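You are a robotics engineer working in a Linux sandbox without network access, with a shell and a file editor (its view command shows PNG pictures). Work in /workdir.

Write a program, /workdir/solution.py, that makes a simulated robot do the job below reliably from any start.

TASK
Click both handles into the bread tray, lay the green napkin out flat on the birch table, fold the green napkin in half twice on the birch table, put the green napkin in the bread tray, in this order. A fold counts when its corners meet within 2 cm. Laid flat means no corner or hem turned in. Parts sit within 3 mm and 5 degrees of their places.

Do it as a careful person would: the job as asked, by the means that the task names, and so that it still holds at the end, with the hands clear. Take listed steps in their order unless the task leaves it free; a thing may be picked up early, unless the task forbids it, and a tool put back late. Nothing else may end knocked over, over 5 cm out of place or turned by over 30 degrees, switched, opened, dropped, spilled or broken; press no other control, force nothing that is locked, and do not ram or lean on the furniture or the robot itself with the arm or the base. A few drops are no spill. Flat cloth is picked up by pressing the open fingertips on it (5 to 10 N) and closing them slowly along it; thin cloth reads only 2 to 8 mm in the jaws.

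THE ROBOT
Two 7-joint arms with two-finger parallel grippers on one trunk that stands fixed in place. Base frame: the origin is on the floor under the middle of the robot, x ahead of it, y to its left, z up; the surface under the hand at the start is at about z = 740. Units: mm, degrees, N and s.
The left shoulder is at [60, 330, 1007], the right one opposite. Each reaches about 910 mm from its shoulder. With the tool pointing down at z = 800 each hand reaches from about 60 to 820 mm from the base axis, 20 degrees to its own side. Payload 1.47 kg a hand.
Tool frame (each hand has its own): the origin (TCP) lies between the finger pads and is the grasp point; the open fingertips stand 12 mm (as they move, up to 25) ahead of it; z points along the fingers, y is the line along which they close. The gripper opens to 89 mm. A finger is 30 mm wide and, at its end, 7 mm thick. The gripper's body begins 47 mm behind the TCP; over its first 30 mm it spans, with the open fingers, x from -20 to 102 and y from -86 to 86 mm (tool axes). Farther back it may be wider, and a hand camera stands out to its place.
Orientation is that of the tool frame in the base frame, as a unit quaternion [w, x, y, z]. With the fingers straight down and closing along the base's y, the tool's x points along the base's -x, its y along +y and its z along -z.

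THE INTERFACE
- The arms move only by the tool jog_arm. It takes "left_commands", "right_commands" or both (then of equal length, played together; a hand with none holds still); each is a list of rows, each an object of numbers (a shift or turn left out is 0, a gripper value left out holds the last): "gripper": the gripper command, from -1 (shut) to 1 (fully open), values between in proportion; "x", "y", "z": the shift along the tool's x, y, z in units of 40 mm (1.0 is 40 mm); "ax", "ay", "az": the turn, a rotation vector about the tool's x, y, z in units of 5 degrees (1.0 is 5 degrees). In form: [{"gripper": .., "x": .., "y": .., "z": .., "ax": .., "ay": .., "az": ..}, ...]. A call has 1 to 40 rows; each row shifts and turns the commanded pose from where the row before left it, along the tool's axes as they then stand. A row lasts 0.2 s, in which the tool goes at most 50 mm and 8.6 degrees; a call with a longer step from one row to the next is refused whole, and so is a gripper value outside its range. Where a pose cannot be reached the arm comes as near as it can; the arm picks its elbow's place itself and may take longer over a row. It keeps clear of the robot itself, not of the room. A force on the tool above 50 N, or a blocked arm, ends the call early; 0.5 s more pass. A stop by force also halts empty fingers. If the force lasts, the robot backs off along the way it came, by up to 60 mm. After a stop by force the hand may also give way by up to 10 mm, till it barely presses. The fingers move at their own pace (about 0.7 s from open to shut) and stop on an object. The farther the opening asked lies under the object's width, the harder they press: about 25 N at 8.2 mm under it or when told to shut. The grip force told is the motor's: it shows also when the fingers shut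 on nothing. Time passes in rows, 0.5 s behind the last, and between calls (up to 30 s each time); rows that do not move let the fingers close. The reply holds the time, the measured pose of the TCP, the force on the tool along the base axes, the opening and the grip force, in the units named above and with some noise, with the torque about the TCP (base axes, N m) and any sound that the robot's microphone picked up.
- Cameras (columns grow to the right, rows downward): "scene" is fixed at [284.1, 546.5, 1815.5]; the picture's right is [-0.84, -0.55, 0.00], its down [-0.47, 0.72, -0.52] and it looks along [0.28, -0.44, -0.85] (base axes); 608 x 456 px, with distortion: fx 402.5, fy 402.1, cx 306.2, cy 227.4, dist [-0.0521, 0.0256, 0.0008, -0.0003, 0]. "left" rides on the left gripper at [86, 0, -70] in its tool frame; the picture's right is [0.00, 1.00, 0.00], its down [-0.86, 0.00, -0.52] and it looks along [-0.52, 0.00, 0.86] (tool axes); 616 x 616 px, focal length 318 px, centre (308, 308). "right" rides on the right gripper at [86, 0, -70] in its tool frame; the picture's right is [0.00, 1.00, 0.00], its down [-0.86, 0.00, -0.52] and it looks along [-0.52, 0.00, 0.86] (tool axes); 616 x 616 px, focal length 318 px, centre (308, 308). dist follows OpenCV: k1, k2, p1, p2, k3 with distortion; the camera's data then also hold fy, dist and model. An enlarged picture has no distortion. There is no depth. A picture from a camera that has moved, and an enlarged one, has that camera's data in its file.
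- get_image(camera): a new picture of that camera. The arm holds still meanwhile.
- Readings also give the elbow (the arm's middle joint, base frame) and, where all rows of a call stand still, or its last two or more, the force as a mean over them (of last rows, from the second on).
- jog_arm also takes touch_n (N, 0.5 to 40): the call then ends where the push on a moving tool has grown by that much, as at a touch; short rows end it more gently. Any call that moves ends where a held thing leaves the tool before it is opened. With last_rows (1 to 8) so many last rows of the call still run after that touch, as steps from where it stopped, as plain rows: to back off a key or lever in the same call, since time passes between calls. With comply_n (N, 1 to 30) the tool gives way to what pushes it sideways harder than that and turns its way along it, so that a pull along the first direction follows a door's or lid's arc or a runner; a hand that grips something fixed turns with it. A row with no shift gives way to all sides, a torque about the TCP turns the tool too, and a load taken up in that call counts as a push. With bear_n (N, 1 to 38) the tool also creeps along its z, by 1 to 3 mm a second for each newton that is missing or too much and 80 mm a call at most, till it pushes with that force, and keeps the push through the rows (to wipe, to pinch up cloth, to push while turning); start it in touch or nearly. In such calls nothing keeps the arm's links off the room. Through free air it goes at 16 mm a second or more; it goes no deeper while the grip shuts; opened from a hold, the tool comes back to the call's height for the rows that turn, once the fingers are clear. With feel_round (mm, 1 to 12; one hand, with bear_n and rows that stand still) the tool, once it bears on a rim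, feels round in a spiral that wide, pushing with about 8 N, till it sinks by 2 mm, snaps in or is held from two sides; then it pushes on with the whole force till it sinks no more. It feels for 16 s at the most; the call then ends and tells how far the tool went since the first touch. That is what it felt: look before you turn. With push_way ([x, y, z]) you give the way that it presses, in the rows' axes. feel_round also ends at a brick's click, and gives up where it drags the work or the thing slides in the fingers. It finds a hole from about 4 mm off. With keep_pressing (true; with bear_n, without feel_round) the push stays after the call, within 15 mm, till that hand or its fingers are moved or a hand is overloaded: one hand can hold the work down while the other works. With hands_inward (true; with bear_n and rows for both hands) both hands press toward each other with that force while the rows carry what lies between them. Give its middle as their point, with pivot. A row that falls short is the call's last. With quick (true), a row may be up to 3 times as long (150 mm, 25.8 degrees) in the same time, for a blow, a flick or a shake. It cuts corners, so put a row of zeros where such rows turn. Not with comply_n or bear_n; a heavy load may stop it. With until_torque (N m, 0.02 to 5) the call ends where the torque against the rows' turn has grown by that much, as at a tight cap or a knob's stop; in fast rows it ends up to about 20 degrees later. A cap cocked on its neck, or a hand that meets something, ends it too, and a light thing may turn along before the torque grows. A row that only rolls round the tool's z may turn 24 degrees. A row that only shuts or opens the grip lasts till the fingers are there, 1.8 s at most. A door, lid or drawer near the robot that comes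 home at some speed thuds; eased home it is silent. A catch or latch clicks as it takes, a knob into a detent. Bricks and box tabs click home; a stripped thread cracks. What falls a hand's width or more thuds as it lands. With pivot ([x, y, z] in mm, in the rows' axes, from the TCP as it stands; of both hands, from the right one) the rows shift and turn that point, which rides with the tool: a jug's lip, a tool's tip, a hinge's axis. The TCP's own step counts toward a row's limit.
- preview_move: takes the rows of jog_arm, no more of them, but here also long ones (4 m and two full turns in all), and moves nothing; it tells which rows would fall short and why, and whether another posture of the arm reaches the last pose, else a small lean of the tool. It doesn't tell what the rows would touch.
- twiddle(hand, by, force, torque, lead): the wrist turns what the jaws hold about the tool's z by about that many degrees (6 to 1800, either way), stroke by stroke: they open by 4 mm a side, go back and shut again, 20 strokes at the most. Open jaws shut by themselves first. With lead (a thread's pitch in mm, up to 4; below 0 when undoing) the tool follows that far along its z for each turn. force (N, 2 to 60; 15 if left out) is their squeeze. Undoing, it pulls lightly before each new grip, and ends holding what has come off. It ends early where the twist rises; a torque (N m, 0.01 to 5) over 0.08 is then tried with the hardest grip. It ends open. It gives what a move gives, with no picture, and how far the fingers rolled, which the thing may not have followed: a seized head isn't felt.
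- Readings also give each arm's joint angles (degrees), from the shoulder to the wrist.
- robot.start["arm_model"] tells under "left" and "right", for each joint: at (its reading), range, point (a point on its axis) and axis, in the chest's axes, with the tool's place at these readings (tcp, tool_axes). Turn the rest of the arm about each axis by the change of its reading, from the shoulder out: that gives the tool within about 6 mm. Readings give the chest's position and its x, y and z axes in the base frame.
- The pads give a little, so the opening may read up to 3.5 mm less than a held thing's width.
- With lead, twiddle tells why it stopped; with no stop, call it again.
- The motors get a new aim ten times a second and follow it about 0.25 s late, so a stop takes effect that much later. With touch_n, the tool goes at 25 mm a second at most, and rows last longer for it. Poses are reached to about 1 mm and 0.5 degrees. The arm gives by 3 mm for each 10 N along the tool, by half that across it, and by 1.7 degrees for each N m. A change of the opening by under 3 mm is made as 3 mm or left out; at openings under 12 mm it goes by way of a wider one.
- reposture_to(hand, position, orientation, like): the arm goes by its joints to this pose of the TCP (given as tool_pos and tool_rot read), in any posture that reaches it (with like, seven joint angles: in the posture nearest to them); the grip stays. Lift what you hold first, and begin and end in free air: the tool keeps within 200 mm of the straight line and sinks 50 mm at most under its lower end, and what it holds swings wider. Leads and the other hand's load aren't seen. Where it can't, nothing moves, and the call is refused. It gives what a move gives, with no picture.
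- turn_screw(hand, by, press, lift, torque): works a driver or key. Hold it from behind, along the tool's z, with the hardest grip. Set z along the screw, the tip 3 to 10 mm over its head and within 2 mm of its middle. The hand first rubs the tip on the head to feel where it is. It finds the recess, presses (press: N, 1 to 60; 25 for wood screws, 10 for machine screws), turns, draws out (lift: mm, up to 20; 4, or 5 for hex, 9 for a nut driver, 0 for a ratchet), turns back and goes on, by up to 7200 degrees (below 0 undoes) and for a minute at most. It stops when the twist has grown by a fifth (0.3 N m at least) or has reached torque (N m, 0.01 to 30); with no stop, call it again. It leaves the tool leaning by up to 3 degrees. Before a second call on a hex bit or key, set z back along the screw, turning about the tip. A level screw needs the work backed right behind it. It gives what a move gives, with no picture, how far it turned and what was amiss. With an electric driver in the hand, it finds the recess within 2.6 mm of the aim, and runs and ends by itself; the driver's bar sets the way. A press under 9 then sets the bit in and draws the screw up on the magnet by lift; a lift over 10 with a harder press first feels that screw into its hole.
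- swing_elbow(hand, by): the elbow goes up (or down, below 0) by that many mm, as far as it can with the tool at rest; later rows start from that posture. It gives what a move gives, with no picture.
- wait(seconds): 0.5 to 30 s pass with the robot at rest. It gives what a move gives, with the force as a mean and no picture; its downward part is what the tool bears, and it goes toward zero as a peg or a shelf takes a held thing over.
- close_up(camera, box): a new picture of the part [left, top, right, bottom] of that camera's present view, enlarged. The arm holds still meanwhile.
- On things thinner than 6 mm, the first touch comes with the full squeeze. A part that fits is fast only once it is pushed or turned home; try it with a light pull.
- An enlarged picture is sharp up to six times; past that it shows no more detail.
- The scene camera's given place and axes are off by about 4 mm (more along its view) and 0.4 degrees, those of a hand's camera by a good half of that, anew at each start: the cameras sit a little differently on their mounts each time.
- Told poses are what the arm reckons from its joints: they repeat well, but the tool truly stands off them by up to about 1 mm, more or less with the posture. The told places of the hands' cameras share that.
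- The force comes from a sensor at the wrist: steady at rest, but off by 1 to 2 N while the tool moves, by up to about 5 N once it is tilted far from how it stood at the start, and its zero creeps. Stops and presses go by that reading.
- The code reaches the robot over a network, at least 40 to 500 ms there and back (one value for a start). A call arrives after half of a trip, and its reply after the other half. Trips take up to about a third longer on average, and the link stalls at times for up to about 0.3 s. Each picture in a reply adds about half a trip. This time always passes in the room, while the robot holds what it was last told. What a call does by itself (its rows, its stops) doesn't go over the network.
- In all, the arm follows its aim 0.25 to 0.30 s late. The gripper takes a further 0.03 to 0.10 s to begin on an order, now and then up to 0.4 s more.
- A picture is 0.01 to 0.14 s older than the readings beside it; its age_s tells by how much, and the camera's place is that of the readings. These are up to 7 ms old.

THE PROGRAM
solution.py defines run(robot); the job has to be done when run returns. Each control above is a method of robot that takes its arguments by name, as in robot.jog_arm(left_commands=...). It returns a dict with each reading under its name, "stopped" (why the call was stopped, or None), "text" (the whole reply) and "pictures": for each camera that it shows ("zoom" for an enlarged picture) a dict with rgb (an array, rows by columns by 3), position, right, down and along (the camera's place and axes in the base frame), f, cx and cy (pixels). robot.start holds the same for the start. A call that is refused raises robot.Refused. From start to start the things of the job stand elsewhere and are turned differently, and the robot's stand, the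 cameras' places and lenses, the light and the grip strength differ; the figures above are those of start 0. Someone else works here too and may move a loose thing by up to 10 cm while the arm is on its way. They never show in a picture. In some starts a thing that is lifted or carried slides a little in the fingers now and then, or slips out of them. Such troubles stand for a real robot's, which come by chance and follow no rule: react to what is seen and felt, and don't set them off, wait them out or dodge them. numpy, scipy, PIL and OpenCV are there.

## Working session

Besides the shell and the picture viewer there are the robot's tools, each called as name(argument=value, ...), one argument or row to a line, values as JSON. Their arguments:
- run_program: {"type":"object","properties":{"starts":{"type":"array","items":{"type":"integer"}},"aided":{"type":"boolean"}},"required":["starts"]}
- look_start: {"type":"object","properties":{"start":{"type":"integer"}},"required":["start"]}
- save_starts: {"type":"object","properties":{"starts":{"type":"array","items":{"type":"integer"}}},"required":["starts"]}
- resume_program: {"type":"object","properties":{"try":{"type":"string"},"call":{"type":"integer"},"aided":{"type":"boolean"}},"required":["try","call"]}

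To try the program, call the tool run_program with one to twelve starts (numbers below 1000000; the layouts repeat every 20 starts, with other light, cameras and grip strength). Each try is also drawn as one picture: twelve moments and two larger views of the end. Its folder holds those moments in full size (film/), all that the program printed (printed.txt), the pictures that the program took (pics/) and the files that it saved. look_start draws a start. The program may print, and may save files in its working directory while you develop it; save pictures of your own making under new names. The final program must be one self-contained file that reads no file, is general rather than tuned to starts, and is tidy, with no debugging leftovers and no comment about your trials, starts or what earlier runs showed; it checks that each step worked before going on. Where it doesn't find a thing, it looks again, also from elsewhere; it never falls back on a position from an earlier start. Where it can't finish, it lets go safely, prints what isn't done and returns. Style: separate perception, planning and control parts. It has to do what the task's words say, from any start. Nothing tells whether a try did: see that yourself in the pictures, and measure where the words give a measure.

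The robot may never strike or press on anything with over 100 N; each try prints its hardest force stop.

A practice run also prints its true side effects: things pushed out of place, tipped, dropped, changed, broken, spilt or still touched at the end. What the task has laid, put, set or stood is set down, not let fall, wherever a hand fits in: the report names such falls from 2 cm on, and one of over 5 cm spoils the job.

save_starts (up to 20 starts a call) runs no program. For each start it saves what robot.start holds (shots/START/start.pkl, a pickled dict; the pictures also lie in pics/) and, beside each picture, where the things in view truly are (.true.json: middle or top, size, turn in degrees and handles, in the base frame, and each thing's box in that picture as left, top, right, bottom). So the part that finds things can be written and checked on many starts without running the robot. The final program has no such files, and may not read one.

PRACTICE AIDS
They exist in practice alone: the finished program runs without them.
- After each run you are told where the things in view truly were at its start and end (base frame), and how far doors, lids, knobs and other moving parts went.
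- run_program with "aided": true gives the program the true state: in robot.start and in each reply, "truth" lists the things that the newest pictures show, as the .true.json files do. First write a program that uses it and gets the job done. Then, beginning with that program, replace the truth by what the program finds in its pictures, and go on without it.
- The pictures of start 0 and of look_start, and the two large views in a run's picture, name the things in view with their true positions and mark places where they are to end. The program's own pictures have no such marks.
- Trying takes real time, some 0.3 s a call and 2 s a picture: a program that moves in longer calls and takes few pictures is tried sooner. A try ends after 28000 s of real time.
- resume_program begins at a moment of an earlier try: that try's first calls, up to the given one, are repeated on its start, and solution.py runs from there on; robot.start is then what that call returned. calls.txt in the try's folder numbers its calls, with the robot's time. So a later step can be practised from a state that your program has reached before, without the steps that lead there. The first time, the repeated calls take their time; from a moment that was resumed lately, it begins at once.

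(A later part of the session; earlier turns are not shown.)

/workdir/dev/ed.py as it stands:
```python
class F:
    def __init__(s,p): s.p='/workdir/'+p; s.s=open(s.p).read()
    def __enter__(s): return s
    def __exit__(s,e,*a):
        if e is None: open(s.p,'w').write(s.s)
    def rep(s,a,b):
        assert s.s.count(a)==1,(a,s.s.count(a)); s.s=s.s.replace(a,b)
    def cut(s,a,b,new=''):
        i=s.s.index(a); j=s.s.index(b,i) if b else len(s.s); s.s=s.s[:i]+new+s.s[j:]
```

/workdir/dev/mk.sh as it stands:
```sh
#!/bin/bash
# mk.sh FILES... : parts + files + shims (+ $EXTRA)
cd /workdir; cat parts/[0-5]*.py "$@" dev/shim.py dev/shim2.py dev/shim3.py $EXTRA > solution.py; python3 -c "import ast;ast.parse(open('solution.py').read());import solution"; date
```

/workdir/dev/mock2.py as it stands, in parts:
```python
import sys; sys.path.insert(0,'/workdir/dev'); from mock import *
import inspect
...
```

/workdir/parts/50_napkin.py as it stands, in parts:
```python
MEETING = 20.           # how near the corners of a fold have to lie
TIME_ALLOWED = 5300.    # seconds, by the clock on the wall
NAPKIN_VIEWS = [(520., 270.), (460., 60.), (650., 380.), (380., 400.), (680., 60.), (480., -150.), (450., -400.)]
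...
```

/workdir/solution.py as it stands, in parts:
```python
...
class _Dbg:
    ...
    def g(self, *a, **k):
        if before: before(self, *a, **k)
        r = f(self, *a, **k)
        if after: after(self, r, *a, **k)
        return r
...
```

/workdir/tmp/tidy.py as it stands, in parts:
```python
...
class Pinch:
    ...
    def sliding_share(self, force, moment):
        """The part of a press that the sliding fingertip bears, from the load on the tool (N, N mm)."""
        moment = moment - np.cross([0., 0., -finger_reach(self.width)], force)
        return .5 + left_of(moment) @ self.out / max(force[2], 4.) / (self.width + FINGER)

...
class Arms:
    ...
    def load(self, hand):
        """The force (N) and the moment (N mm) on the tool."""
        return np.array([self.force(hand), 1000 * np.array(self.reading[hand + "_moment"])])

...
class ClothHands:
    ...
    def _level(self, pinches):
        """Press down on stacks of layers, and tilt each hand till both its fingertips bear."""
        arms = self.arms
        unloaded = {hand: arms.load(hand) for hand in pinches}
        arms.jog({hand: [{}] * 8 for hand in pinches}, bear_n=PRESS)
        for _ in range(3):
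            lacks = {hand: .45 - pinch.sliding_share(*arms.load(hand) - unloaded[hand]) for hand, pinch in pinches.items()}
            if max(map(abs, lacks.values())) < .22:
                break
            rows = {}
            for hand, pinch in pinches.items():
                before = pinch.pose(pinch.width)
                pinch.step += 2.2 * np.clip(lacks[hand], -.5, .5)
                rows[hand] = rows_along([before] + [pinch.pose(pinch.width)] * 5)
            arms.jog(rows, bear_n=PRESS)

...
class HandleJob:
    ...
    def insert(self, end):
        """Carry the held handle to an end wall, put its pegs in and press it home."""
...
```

```bash
cd /workdir && sed -n 1197p tmp/tidy.py; grep -n "touch" dev/mock.py | head -3; python3 - <<'EOF'
import sys; sys.path.insert(0,'/workdir/dev')
from ed import F
with F('parts/31_ctl_cloth.py') as f:
    f.rep("""            lacks = {hand: .45 - pinch.sliding_share(*arms.load(hand) - unloaded[hand]) for hand, pinch in pinches.items()}
""","""            lacks = {hand: .45 - pinch.sliding_share(*arms.load(hand) - unloaded[hand])
                     for hand, pinch in pinches.items()}
""")
EOF
sed -i 's/^S.cloth_left=.*/S.cloth_left=lambda *a: False\n_r=S.Arms.reaches; rs=iter([False,True,True,True,True]); S.Arms.reaches=lambda s,g,**o: (_r(s,g,**{k:v for k,v in o.items() if k!="touch_n"}),next(rs))[1]/' dev/mock2.py; bash dev/mk.sh; timeout 300 python3 dev/mock2.py | tail -14
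```

```text
            lacks = {hand: .45 - pinch.sliding_share(*arms.load(hand) - unloaded[hand]) for hand, pinch in pinches.items()}
23:            if 'touch_n' in kw: rows=rows[:len(rows)//2+1]
37:        return s.out('touch' if 'touch_n' in kw else None)
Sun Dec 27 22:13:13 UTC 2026
! fold1 True t=160 
! fold2 True t=196 
! E19/TNone
in tray True
! put 999 t=251 
! flat t=315
! fold1 True t=351 
! fold2 True t=387 
! E12/TNone
in tray True
! E30/TNone
! put 30 t=443 
Traceback (most recent call last):
```

```bash
cd /workdir && sed -i 's/^TIME_ALLOWED = 5300\./TIME_ALLOWED = 5600./' parts/50_napkin.py && cat parts/[0-5]*.py > solution.py && python3 -c "import solution; print(solution.TIME_ALLOWED)" && grep -nE "print\(|open\(|pickle|truth|imwrite" solution.py; grep -nE "#|\"\"\"" solution.py | grep -iE "start|trial|run |earlier|tuned|debug|tried" ; ls runs | sed 's/.*_start//' | sort -n | uniq | tr '\n' ' '; ls shots 2>/dev/null | sort -n | tr '\n' ' '; cp solution.py dev/old/solution_B.py; sed -n '/^def do_job/,$p' solution.py
```

```text
5600.0
1894:        print(f"Not done: {', '.join(open_steps)} ({trouble}).")
500:    Its corners run anticlockwise: near right, far right, far left, near left."""
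931:    starts: dict            # the corner that the hand takes
0 1 2 3 4 5 6 7 8 9 10 11 12 13 14 15 16 17 18 19 20 21 22 23 24 25 26 27 28 29 30 31 32 33 34 35 36 37 38 39 0 1 2 3 4 5 6 7 8 9 10 11 12 13 14 15 16 17 18 19 def do_job(arms, open_steps):
    """Work through the steps, striking each off the list while it holds.

    A napkin whose corners do not meet is spread out anew, for as long as there is time."""
    deadline = time.time() + TIME_ALLOWED
    handles = HandleJob(arms)
    handles.run()
    napkin, napkin_steps = NapkinJob(arms, handles.tray, deadline), open_steps[1:]
    while True:
        begun = time.time()
        open_steps[:] = napkin_steps
        quad = napkin.flatten()
        open_steps.pop(0)
        quad, spread = napkin.fold_twice(quad)
        last_round = deadline - time.time() < time.time() - begun
        if quad and (spread <= MEETING or last_round):
            napkin.tray = handles.tray_now()
            spread_in_tray = napkin.put_away(quad)
            spread = max(spread, spread_in_tray)
            if spread_in_tray < math.inf:
                open_steps.pop()
        if spread <= MEETING:
            return
        if last_round and spread < math.inf:
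            raise Trouble(f"the napkin's corners lie about {spread:.0f} mm apart")


def stand_clear(arms):
    """Set down whatever is still held, and take the hands away."""
    holding = [hand for hand in HANDS if .8 < arms.gap(hand) < 14]
    if holding:
        arms.move({hand: pose(arms.pose(hand), TABLE + 32, arms.pose(hand)[3]) for hand in holding}, step=5, touch_n=3)
        arms.grip(holding, [30])
    arms.move({hand: [pose(arms.pose(hand), max(arms.pose(hand)[2], 900), arms.pose(hand)[3], arms.pose(hand)[4:]),
                      PARK[hand]] for hand in HANDS})


def run(robot):
    arms = Arms(robot)
    open_steps = ["click both handles into the tray", "lay the napkin out flat", "fold the napkin in half twice",
                  "put the napkin in the tray"]
    try:
        do_job(arms, open_steps)
    except (Trouble, robot.Refused) as trouble:
        print(f"Not done: {', '.join(open_steps)} ({trouble}).")
    stand_clear(arms)
```

run_program(
  starts=[41,43,45,47,49,50,52,54,56,58],
  aided=false,
)

```text
start 41: the program ran to its end; ended at 1449 s after 623 calls; force stops 0; side effects: none; picture: runs/081_start41/film.png
truly, at the start (base frame, mm): bread tray middle [364.0, -325.0, 756.0], turned -89.0 degrees; brass handle middle [565.0, -394.0, 779.0], turned 179.0 degrees; brass handle middle [568.0, -274.0, 779.0], turned 179.0 degrees; green napkin middle [505.0, 382.0, 761.0], its own corners [[407.0, 346.0, 741.0], [475.0, 445.0, 744.0], [465.0, 454.0, 743.0], [597.0, 286.0, 741.0]], 24% lying open; birch table top [596.0, -280.0, 740.0], turned -90.0 degrees; bread tray top [364.0, -325.0, 748.0], turned -89.0 degrees; handle block middle [566.0, -334.0, 753.0], turned -91.0 degrees
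truly, at the end (base frame, mm): bread tray middle [364.0, -325.0, 756.0], turned -89.0 degrees; brass handle middle [368.0, -454.0, 785.0], turned -89.0 degrees; brass handle middle [361.0, -197.0, 785.0], turned -88.0 degrees; green napkin middle [381.0, 21.0, 744.0], its own corners [[304.0, -86.0, 745.0], [298.0, -54.0, 741.0], [308.0, -58.0, 750.0], [297.0, -66.0, 748.0]], 26% lying open; birch table top [596.0, -280.0, 740.0], turned -90.0 degrees; bread tray top [364.0, -325.0, 748.0], turned -89.0 degrees; handle block middle [566.0, -334.0, 753.0], turned -92.0 degrees
Not done: fold the napkin in half twice, put the napkin in the tray (the time is up).

start 43: the program ran to its end; ended at 1449 s after 591 calls; force stops 1, the hardest at 50 N; side effects: none; picture: runs/081_start43/film.png
truly, at the start (base frame, mm): bread tray middle [419.0, -475.0, 756.0], turned -86.0 degrees; brass handle middle [643.0, -544.0, 779.0], turned -173.0 degrees; brass handle middle [630.0, -425.0, 779.0], turned -173.0 degrees; green napkin middle [584.0, 226.0, 761.0], its own corners [[503.0, 154.0, 741.0], [540.0, 271.0, 742.0], [533.0, 302.0, 764.0], [720.0, 163.0, 741.0]], 23% lying open; birch table top [646.0, -430.0, 740.0], turned -90.0 degrees; bread tray top [419.0, -475.0, 748.0], turned -86.0 degrees; handle block middle [637.0, -485.0, 753.0], turned -83.0 degrees
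truly, at the end (base frame, mm): bread tray middle [420.0, -475.0, 756.0], turned -86.0 degrees; brass handle middle [428.0, -603.0, 785.0], turned -86.0 degrees; brass handle middle [412.0, -347.0, 785.0], turned -86.0 degrees; green napkin middle [355.0, 88.0, 752.0], its own corners [[349.0, 11.0, 763.0], [373.0, 21.0, 745.0], [295.0, -10.0, 761.0], [513.0, 134.0, 741.0]], 24% lying open; birch table top [646.0, -430.0, 740.0], turned -90.0 degrees; bread tray top [420.0, -475.0, 748.0], turned -86.0 degrees; handle block middle [637.0, -485.0, 753.0], turned -84.0 degrees
Not done: lay the napkin out flat, fold the napkin in half twice, put the napkin in the tray (the time is up).

start 45: the program ran to its end; ended at 1415 s after 698 calls; force stops 1, the hardest at 50 N; side effects: none; picture: runs/081_start45/film.png
truly, at the start (base frame, mm): bread tray middle [371.0, -448.0, 756.0], turned -88.0 degrees; brass handle middle [566.0, -495.0, 779.0], turned 180.0 degrees; brass handle middle [566.0, -375.0, 779.0], turned -180.0 degrees; green napkin middle [489.0, 204.0, 760.0], its own corners [[395.0, 158.0, 741.0], [465.0, 267.0, 741.0], [457.0, 260.0, 755.0], [620.0, 93.0, 741.0]], 26% lying open; birch table top [596.0, -380.0, 740.0], turned -90.0 degrees; bread tray top [371.0, -448.0, 748.0], turned -88.0 degrees; handle block middle [566.0, -435.0, 753.0], turned -90.0 degrees
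truly, at the end (base frame, mm): bread tray middle [377.0, -446.0, 756.0], turned -89.0 degrees; brass handle middle [379.0, -574.0, 785.0], turned -89.0 degrees; brass handle middle [374.0, -317.0, 785.0], turned -89.0 degrees; green napkin middle [467.0, 105.0, 742.0], its own corners [[293.0, -74.0, 741.0], [642.0, -62.0, 741.0], [642.0, 282.0, 744.0], [296.0, 271.0, 741.0]], 98% lying open; birch table top [596.0, -380.0, 740.0], turned -90.0 degrees; bread tray top [377.0, -446.0, 748.0], turned -89.0 degrees; handle block middle [566.0, -435.0, 753.0], turned -90.0 degrees
Not done: lay the napkin out flat, fold the napkin in half twice, put the napkin in the tray (the time is up).

start 47: the program ran to its end; ended at 1461 s after 706 calls; force stops 0; side effects: none; picture: runs/081_start47/film.png
truly, at the start (base frame, mm): bread tray middle [359.0, -350.0, 756.0], turned -84.0 degrees; brass handle middle [586.0, -410.0, 779.0], turned -167.0 degrees; brass handle middle [559.0, -293.0, 779.0], turned -167.0 degrees; green napkin middle [513.0, 373.0, 761.0], its own corners [[432.0, 320.0, 741.0], [472.0, 429.0, 742.0], [465.0, 409.0, 775.0], [659.0, 320.0, 744.0]], 22% lying open; birch table top [596.0, -280.0, 740.0], turned -90.0 degrees; bread tray top [359.0, -350.0, 748.0], turned -84.0 degrees; handle block middle [573.0, -351.0, 753.0], turned -77.0 degrees
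truly, at the end (base frame, mm): bread tray middle [362.0, -355.0, 756.0], turned -84.0 degrees; brass handle middle [376.0, -483.0, 785.0], turned -84.0 degrees; brass handle middle [348.0, -227.0, 785.0], turned -84.0 degrees; green napkin middle [483.0, 4.0, 742.0], its own corners [[301.0, -70.0, 741.0], [319.0, -67.0, 744.0], [649.0, -88.0, 741.0], [655.0, -87.0, 741.0]], 50% lying open; birch table top [596.0, -280.0, 740.0], turned -90.0 degrees; bread tray top [362.0, -355.0, 748.0], turned -84.0 degrees; handle block middle [573.0, -351.0, 753.0], turned -77.0 degrees
Not done: fold the napkin in half twice, put the napkin in the tray (the time is up).

start 49: the program ran to its end; ended at 1159 s after 468 calls; force stops 0; side effects: none; picture: runs/081_start49/film.png
truly, at the start (base frame, mm): bread tray middle [356.0, -317.0, 756.0], turned -96.0 degrees; brass handle middle [582.0, -409.0, 779.0], turned -175.0 degrees; brass handle middle [571.0, -289.0, 779.0], turned -175.0 degrees; green napkin middle [470.0, 330.0, 760.0], its own corners [[381.0, 290.0, 741.0], [422.0, 406.0, 741.0], [448.0, 357.0, 774.0], [529.0, 254.0, 741.0]], 23% lying open; birch table top [596.0, -280.0, 740.0], turned -90.0 degrees; bread tray top [356.0, -317.0, 748.0], turned -96.0 degrees; handle block middle [576.0, -349.0, 753.0], turned -85.0 degrees
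truly, at the end (base frame, mm): bread tray middle [357.0, -317.0, 756.0], turned -96.0 degrees; brass handle middle [371.0, -189.0, 785.0], turned -96.0 degrees; brass handle middle [343.0, -444.0, 785.0], turned -97.0 degrees; green napkin middle [384.0, -315.0, 752.0], its own corners [[291.0, -375.0, 749.0], [292.0, -383.0, 763.0], [284.0, -381.0, 768.0], [301.0, -388.0, 749.0]], 26% lying open; birch table top [596.0, -280.0, 740.0], turned -90.0 degrees; bread tray top [357.0, -317.0, 748.0], turned -96.0 degrees; handle block middle [576.0, -348.0, 753.0], turned -85.0 degrees

start 50: the program ran to its end; ended at 812 s after 397 calls; force stops 0; side effects: none; picture: runs/081_start50/film.png
truly, at the start (base frame, mm): bread tray middle [424.0, -365.0, 756.0], turned -86.0 degrees; brass handle middle [641.0, -438.0, 779.0], turned -174.0 degrees; brass handle middle [629.0, -319.0, 779.0], turned -174.0 degrees; green napkin middle [582.0, 310.0, 760.0], its own corners [[475.0, 271.0, 741.0], [555.0, 379.0, 743.0], [578.0, 362.0, 757.0], [695.0, 193.0, 741.0]], 27% lying open; birch table top [646.0, -330.0, 740.0], turned -90.0 degrees; bread tray top [424.0, -365.0, 748.0], turned -86.0 degrees; handle block middle [635.0, -379.0, 753.0], turned -84.0 degrees
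truly, at the end (base frame, mm): bread tray middle [429.0, -361.0, 756.0], turned -87.0 degrees; brass handle middle [435.0, -489.0, 785.0], turned -87.0 degrees; brass handle middle [423.0, -232.0, 785.0], turned -87.0 degrees; green napkin middle [443.0, -357.0, 751.0], its own corners [[345.0, -435.0, 759.0], [364.0, -438.0, 754.0], [363.0, -439.0, 753.0], [359.0, -436.0, 752.0]], 26% lying open; bread tray top [429.0, -361.0, 748.0], turned -87.0 degrees; handle block middle [634.0, -379.0, 753.0], turned -85.0 degrees

start 52: the program ran to its end; ended at 1327 s after 591 calls; force stops 0; side effects: none; picture: runs/081_start52/film.png
truly, at the start (base frame, mm): bread tray middle [379.0, -484.0, 756.0], turned -84.0 degrees; brass handle middle [583.0, -563.0, 779.0], turned -179.0 degrees; brass handle middle [581.0, -443.0, 779.0], turned -179.0 degrees; green napkin middle [462.0, 168.0, 761.0], its own corners [[370.0, 119.0, 741.0], [414.0, 233.0, 741.0], [447.0, 192.0, 771.0], [514.0, 75.0, 741.0]], 21% lying open; birch table top [596.0, -430.0, 740.0], turned -90.0 degrees; bread tray top [379.0, -484.0, 748.0], turned -84.0 degrees; handle block middle [582.0, -503.0, 753.0], turned -89.0 degrees
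truly, at the end (base frame, mm): bread tray middle [381.0, -490.0, 756.0], turned -84.0 degrees; brass handle middle [394.0, -618.0, 785.0], turned -84.0 degrees; brass handle middle [368.0, -362.0, 785.0], turned -84.0 degrees; green napkin middle [402.0, -497.0, 752.0], its own corners [[310.0, -571.0, 764.0], [303.0, -566.0, 749.0], [321.0, -576.0, 749.0], [337.0, -587.0, 749.0]], 26% lying open; birch table top [596.0, -430.0, 740.0], turned -90.0 degrees; bread tray top [381.0, -490.0, 748.0], turned -84.0 degrees; handle block middle [582.0, -503.0, 753.0], turned -89.0 degrees
Not done: fold the napkin in half twice (the napkin's corners lie about 33 mm apart).

start 54: the program ran to its end; ended at 1519 s after 584 calls; force stops 0; side effects: none; picture: runs/081_start54/film.png
truly, at the start (base frame, mm): bread tray middle [388.0, -451.0, 756.0], turned -92.0 degrees; brass handle middle [576.0, -509.0, 779.0], turned 172.0 degrees; brass handle middle [592.0, -390.0, 779.0], turned 172.0 degrees; green napkin middle [507.0, 203.0, 761.0], its own corners [[405.0, 138.0, 741.0], [476.0, 267.0, 742.0], [487.0, 270.0, 783.0], [585.0, 99.0, 741.0]], 27% lying open; birch table top [596.0, -380.0, 740.0], turned -90.0 degrees; bread tray top [388.0, -451.0, 748.0], turned -92.0 degrees; handle block middle [584.0, -450.0, 753.0], turned -98.0 degrees
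truly, at the end (base frame, mm): bread tray middle [388.0, -451.0, 756.0], turned -92.0 degrees; brass handle middle [393.0, -323.0, 785.0], turned 88.0 degrees; brass handle middle [384.0, -580.0, 785.0], turned -92.0 degrees; green napkin middle [506.0, 136.0, 748.0], its own corners [[624.0, 10.0, 741.0], [440.0, 100.0, 741.0], [607.0, 222.0, 743.0], [606.0, 251.0, 741.0]], 45% lying open; birch table top [596.0, -380.0, 740.0], turned -90.0 degrees; bread tray top [388.0, -451.0, 748.0], turned -92.0 degrees; handle block middle [584.0, -450.0, 753.0], turned -98.0 degrees
Not done: lay the napkin out flat, fold the napkin in half twice, put the napkin in the tray (the time is up).

start 56: the program ran to its end; ended at 353 s after 180 calls; force stops 0; side effects: none; picture: runs/081_start56/film.png
truly, at the start (base frame, mm): bread tray middle [377.0, -364.0, 756.0], turned -84.0 degrees; brass handle middle [576.0, -464.0, 779.0], turned 170.0 degrees; brass handle middle [597.0, -346.0, 779.0], turned 170.0 degrees; green napkin middle [498.0, 325.0, 761.0], its own corners [[417.0, 272.0, 741.0], [454.0, 394.0, 741.0], [461.0, 354.0, 778.0], [589.0, 234.0, 741.0]], 21% lying open; birch table top [596.0, -330.0, 740.0], turned -90.0 degrees; bread tray top [377.0, -364.0, 748.0], turned -84.0 degrees; handle block middle [586.0, -405.0, 753.0], turned -100.0 degrees
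truly, at the end (base frame, mm): bread tray middle [381.0, -374.0, 756.0], turned -84.0 degrees; brass handle middle [394.0, -502.0, 785.0], turned -84.0 degrees; brass handle middle [368.0, -246.0, 785.0], turned -84.0 degrees; green napkin middle [393.0, -372.0, 751.0], its own corners [[305.0, -443.0, 749.0], [315.0, -445.0, 770.0], [301.0, -447.0, 755.0], [302.0, -455.0, 749.0]], 25% lying open; birch table top [596.0, -330.0, 740.0], turned -90.0 degrees; bread tray top [381.0, -374.0, 748.0], turned -84.0 degrees; handle block middle [587.0, -405.0, 753.0], turned -100.0 degrees

start 58: the program ran to its end; ended at 1348 s after 607 calls; force stops 0; side effects: none; picture: runs/081_start58/film.png
truly, at the start (base frame, mm): bread tray middle [364.0, -324.0, 756.0], turned -97.0 degrees; brass handle middle [571.0, -401.0, 779.0], turned -175.0 degrees; brass handle middle [560.0, -282.0, 779.0], turned -175.0 degrees; green napkin middle [512.0, 380.0, 760.0], its own corners [[423.0, 340.0, 741.0], [460.0, 446.0, 741.0], [473.0, 418.0, 768.0], [614.0, 276.0, 741.0]], 22% lying open; birch table top [596.0, -280.0, 740.0], turned -90.0 degrees; bread tray top [364.0, -324.0, 748.0], turned -97.0 degrees; handle block middle [566.0, -342.0, 753.0], turned -85.0 degrees
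truly, at the end (base frame, mm): bread tray middle [365.0, -324.0, 756.0], turned -97.0 degrees; brass handle middle [381.0, -197.0, 785.0], turned -97.0 degrees; brass handle middle [348.0, -452.0, 785.0], turned 82.0 degrees; green napkin middle [474.0, 107.0, 742.0], its own corners [[311.0, -81.0, 741.0], [650.0, -56.0, 753.0], [638.0, 271.0, 753.0], [304.0, 266.0, 753.0]], 96% lying open; birch table top [596.0, -280.0, 740.0], turned -90.0 degrees; bread tray top [365.0, -324.0, 748.0], turned -97.0 degrees; handle block middle [565.0, -342.0, 753.0], turned -85.0 degrees
Not done: lay the napkin out flat, fold the napkin in half twice, put the napkin in the tray (the time is up).
```

```bash
cd /workdir && python3 - <<'EOF'
import numpy as np
C={49:[[291,-375,749],[292,-383,763],[284,-381,768],[301,-388,749]],50:[[345,-435,759],[364,-438,754],[363,-439,753],[359,-436,752]],56:[[305,-443,749],[315,-445,770],[301,-447,755],[302,-455,749]],52:[[310,-571,764],[303,-566,749],[321,-576,749],[337,-587,749]],41:[[304,-86,745],[298,-54,741],[308,-58,750],[297,-66,748]]}
for s,c in C.items():
    c=np.array(c,float); d=c[:,None]-c; print(s,'3D %.1f'%np.linalg.norm(d,axis=2).max(),'plan %.1f'%np.linalg.norm(d[...,:2],axis=2).max(),'dz',np.ptp(c[:,2]))
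H={41:(364,-325,-89,(368,-454),(361,-197)),43:(420,-475,-86,(428,-603),(412,-347)),45:(377,-446,-89,(379,-574),(374,-317)),47:(362,-355,-84,(376,-483),(348,-227)),49:(357,-317,-96,(343,-444),(371,-189)),50:(429,-361,-87,(435,-489),(423,-232)),52:(381,-490,-84,(394,-618),(368,-362)),54:(388,-451,-92,(384,-580),(393,-323)),56:(381,-374,-84,(394,-502),(368,-246)),58:(365,-324,-97,(348,-452),(381,-197))}
print({s:[round(float(np.linalg.norm(np.array([x,y])+k*128.5*np.array([np.cos(np.radians(a)),np.sin(np.radians(a))])-h)),1) for k,h in ((1,p),(-1,q))] for s,(x,y,a,p,q) in H.items()})
EOF
ls runs/081_start43 | head; head -c 500 runs/081_start43/calls.txt; echo; for d in runs/081_*; do echo "$d left-tool $(grep -ci 'left the tool' $d/calls.txt) thud $(grep -ci thud $d/calls.txt) force $(grep -ciE 'force|blocked' $d/calls.txt)"; done; grep -iE "force|blocked|thud|left the tool" runs/081_*/calls.txt | cut -c1-200 | head -20
```

```text
49 3D 26.4 plan 18.4 dz 19.0
50 3D 19.9 plan 19.2 dz 7.0
56 3D 26.6 plan 16.4 dz 21.0
52 3D 40.0 plan 40.0 dz 15.0
41 3D 32.8 plan 32.6 dz 9.0
{41: [1.8, 0.9], 43: [1.0, 1.0], 45: [0.5, 0.9], 47: [0.6, 0.6], 49: [1.0, 0.6], 50: [0.8, 1.0], 52: [0.5, 0.5], 54: [0.8, 0.7], 56: [0.5, 0.5], 58: [1.4, 0.6]}
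calls.txt
film
film.png
pics
printed.txt
solution.py
1 5.4 s jog_arm
2 5.8 s get_image
3 9.8 s jog_arm
4 10.2 s get_image
5 12.2 s jog_arm
6 14.9 s jog_arm
7 16.7 s jog_arm
8 18.3 s jog_arm
9 19.7 s jog_arm
10 23.4 s jog_arm
11 23.8 s get_image
12 24.5 s close_up
13 27.1 s jog_arm
14 28.4 s jog_arm
15 31.1 s jog_arm
16 32.5 s jog_arm
17 34.1 s jog_arm
18 35.6 s jog_arm
19 37.9 s jog_arm
20 40.6 s jog_arm
21 42.2 s jog_arm
22 44.8 s jog_arm
23 45.2 s get_image
24 49.1 s jog_arm
25 49.5 s get_image
26 51.4 s jog_arm
27 54.2 s jog_arm
28 56.0 s jog_a
runs/081_start41 left-tool 0 thud 0 force 0
runs/081_start43 left-tool 0 thud 0 force 0
runs/081_start45 left-tool 0 thud 0 force 0
runs/081_start47 left-tool 0 thud 0 force 0
runs/081_start49 left-tool 0 thud 0 force 0
runs/081_start50 left-tool 0 thud 0 force 0
runs/081_start52 left-tool 0 thud 0 force 0
runs/081_start54 left-tool 0 thud 0 force 0
runs/081_start56 left-tool 0 thud 0 force 0
runs/081_start58 left-tool 0 thud 0 force 0
```

View /workdir/runs/081_start50/film.png

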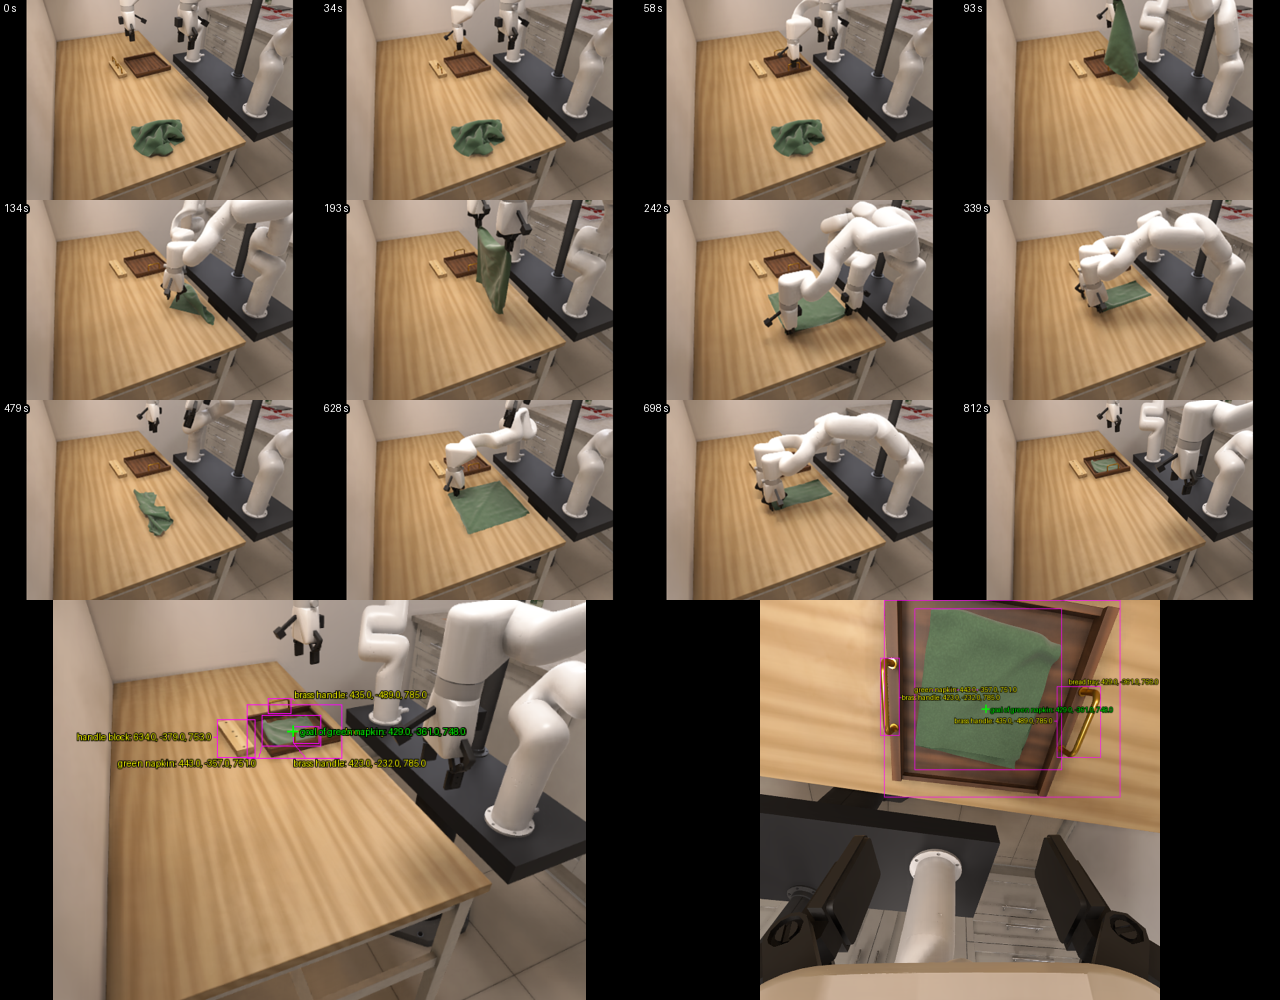

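View /workdir/runs/081_start56/film.png

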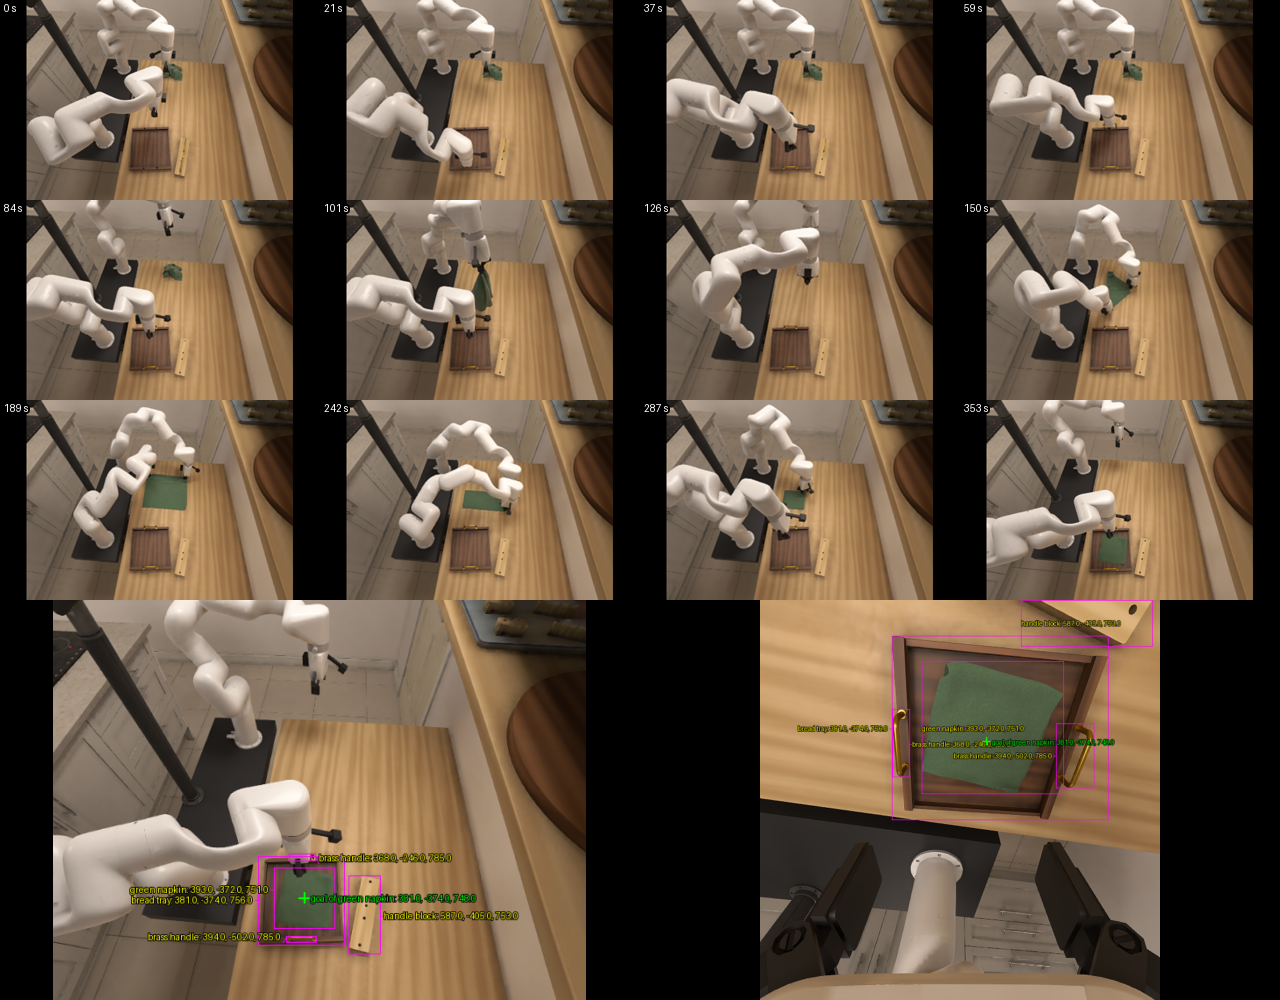

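```bash
cd /workdir && sed -i 's/^TIME_ALLOWED = 5600\.    #/TIME_ALLOWED = 24000.   #/' parts/50_napkin.py && cat parts/[0-5]*.py > solution.py && diff runs/081_start50/solution.py solution.py; cd /tmp && python3 -c "
import runpy; g=runpy.run_path('/workdir/solution.py'); print(g['TIME_ALLOWED'], callable(g['run']))"
```

```text
1547c1547
< TIME_ALLOWED = 5600.    # seconds, by the clock on the wall
---
> TIME_ALLOWED = 24000.   # seconds, by the clock on the wall
24000.0 True
```

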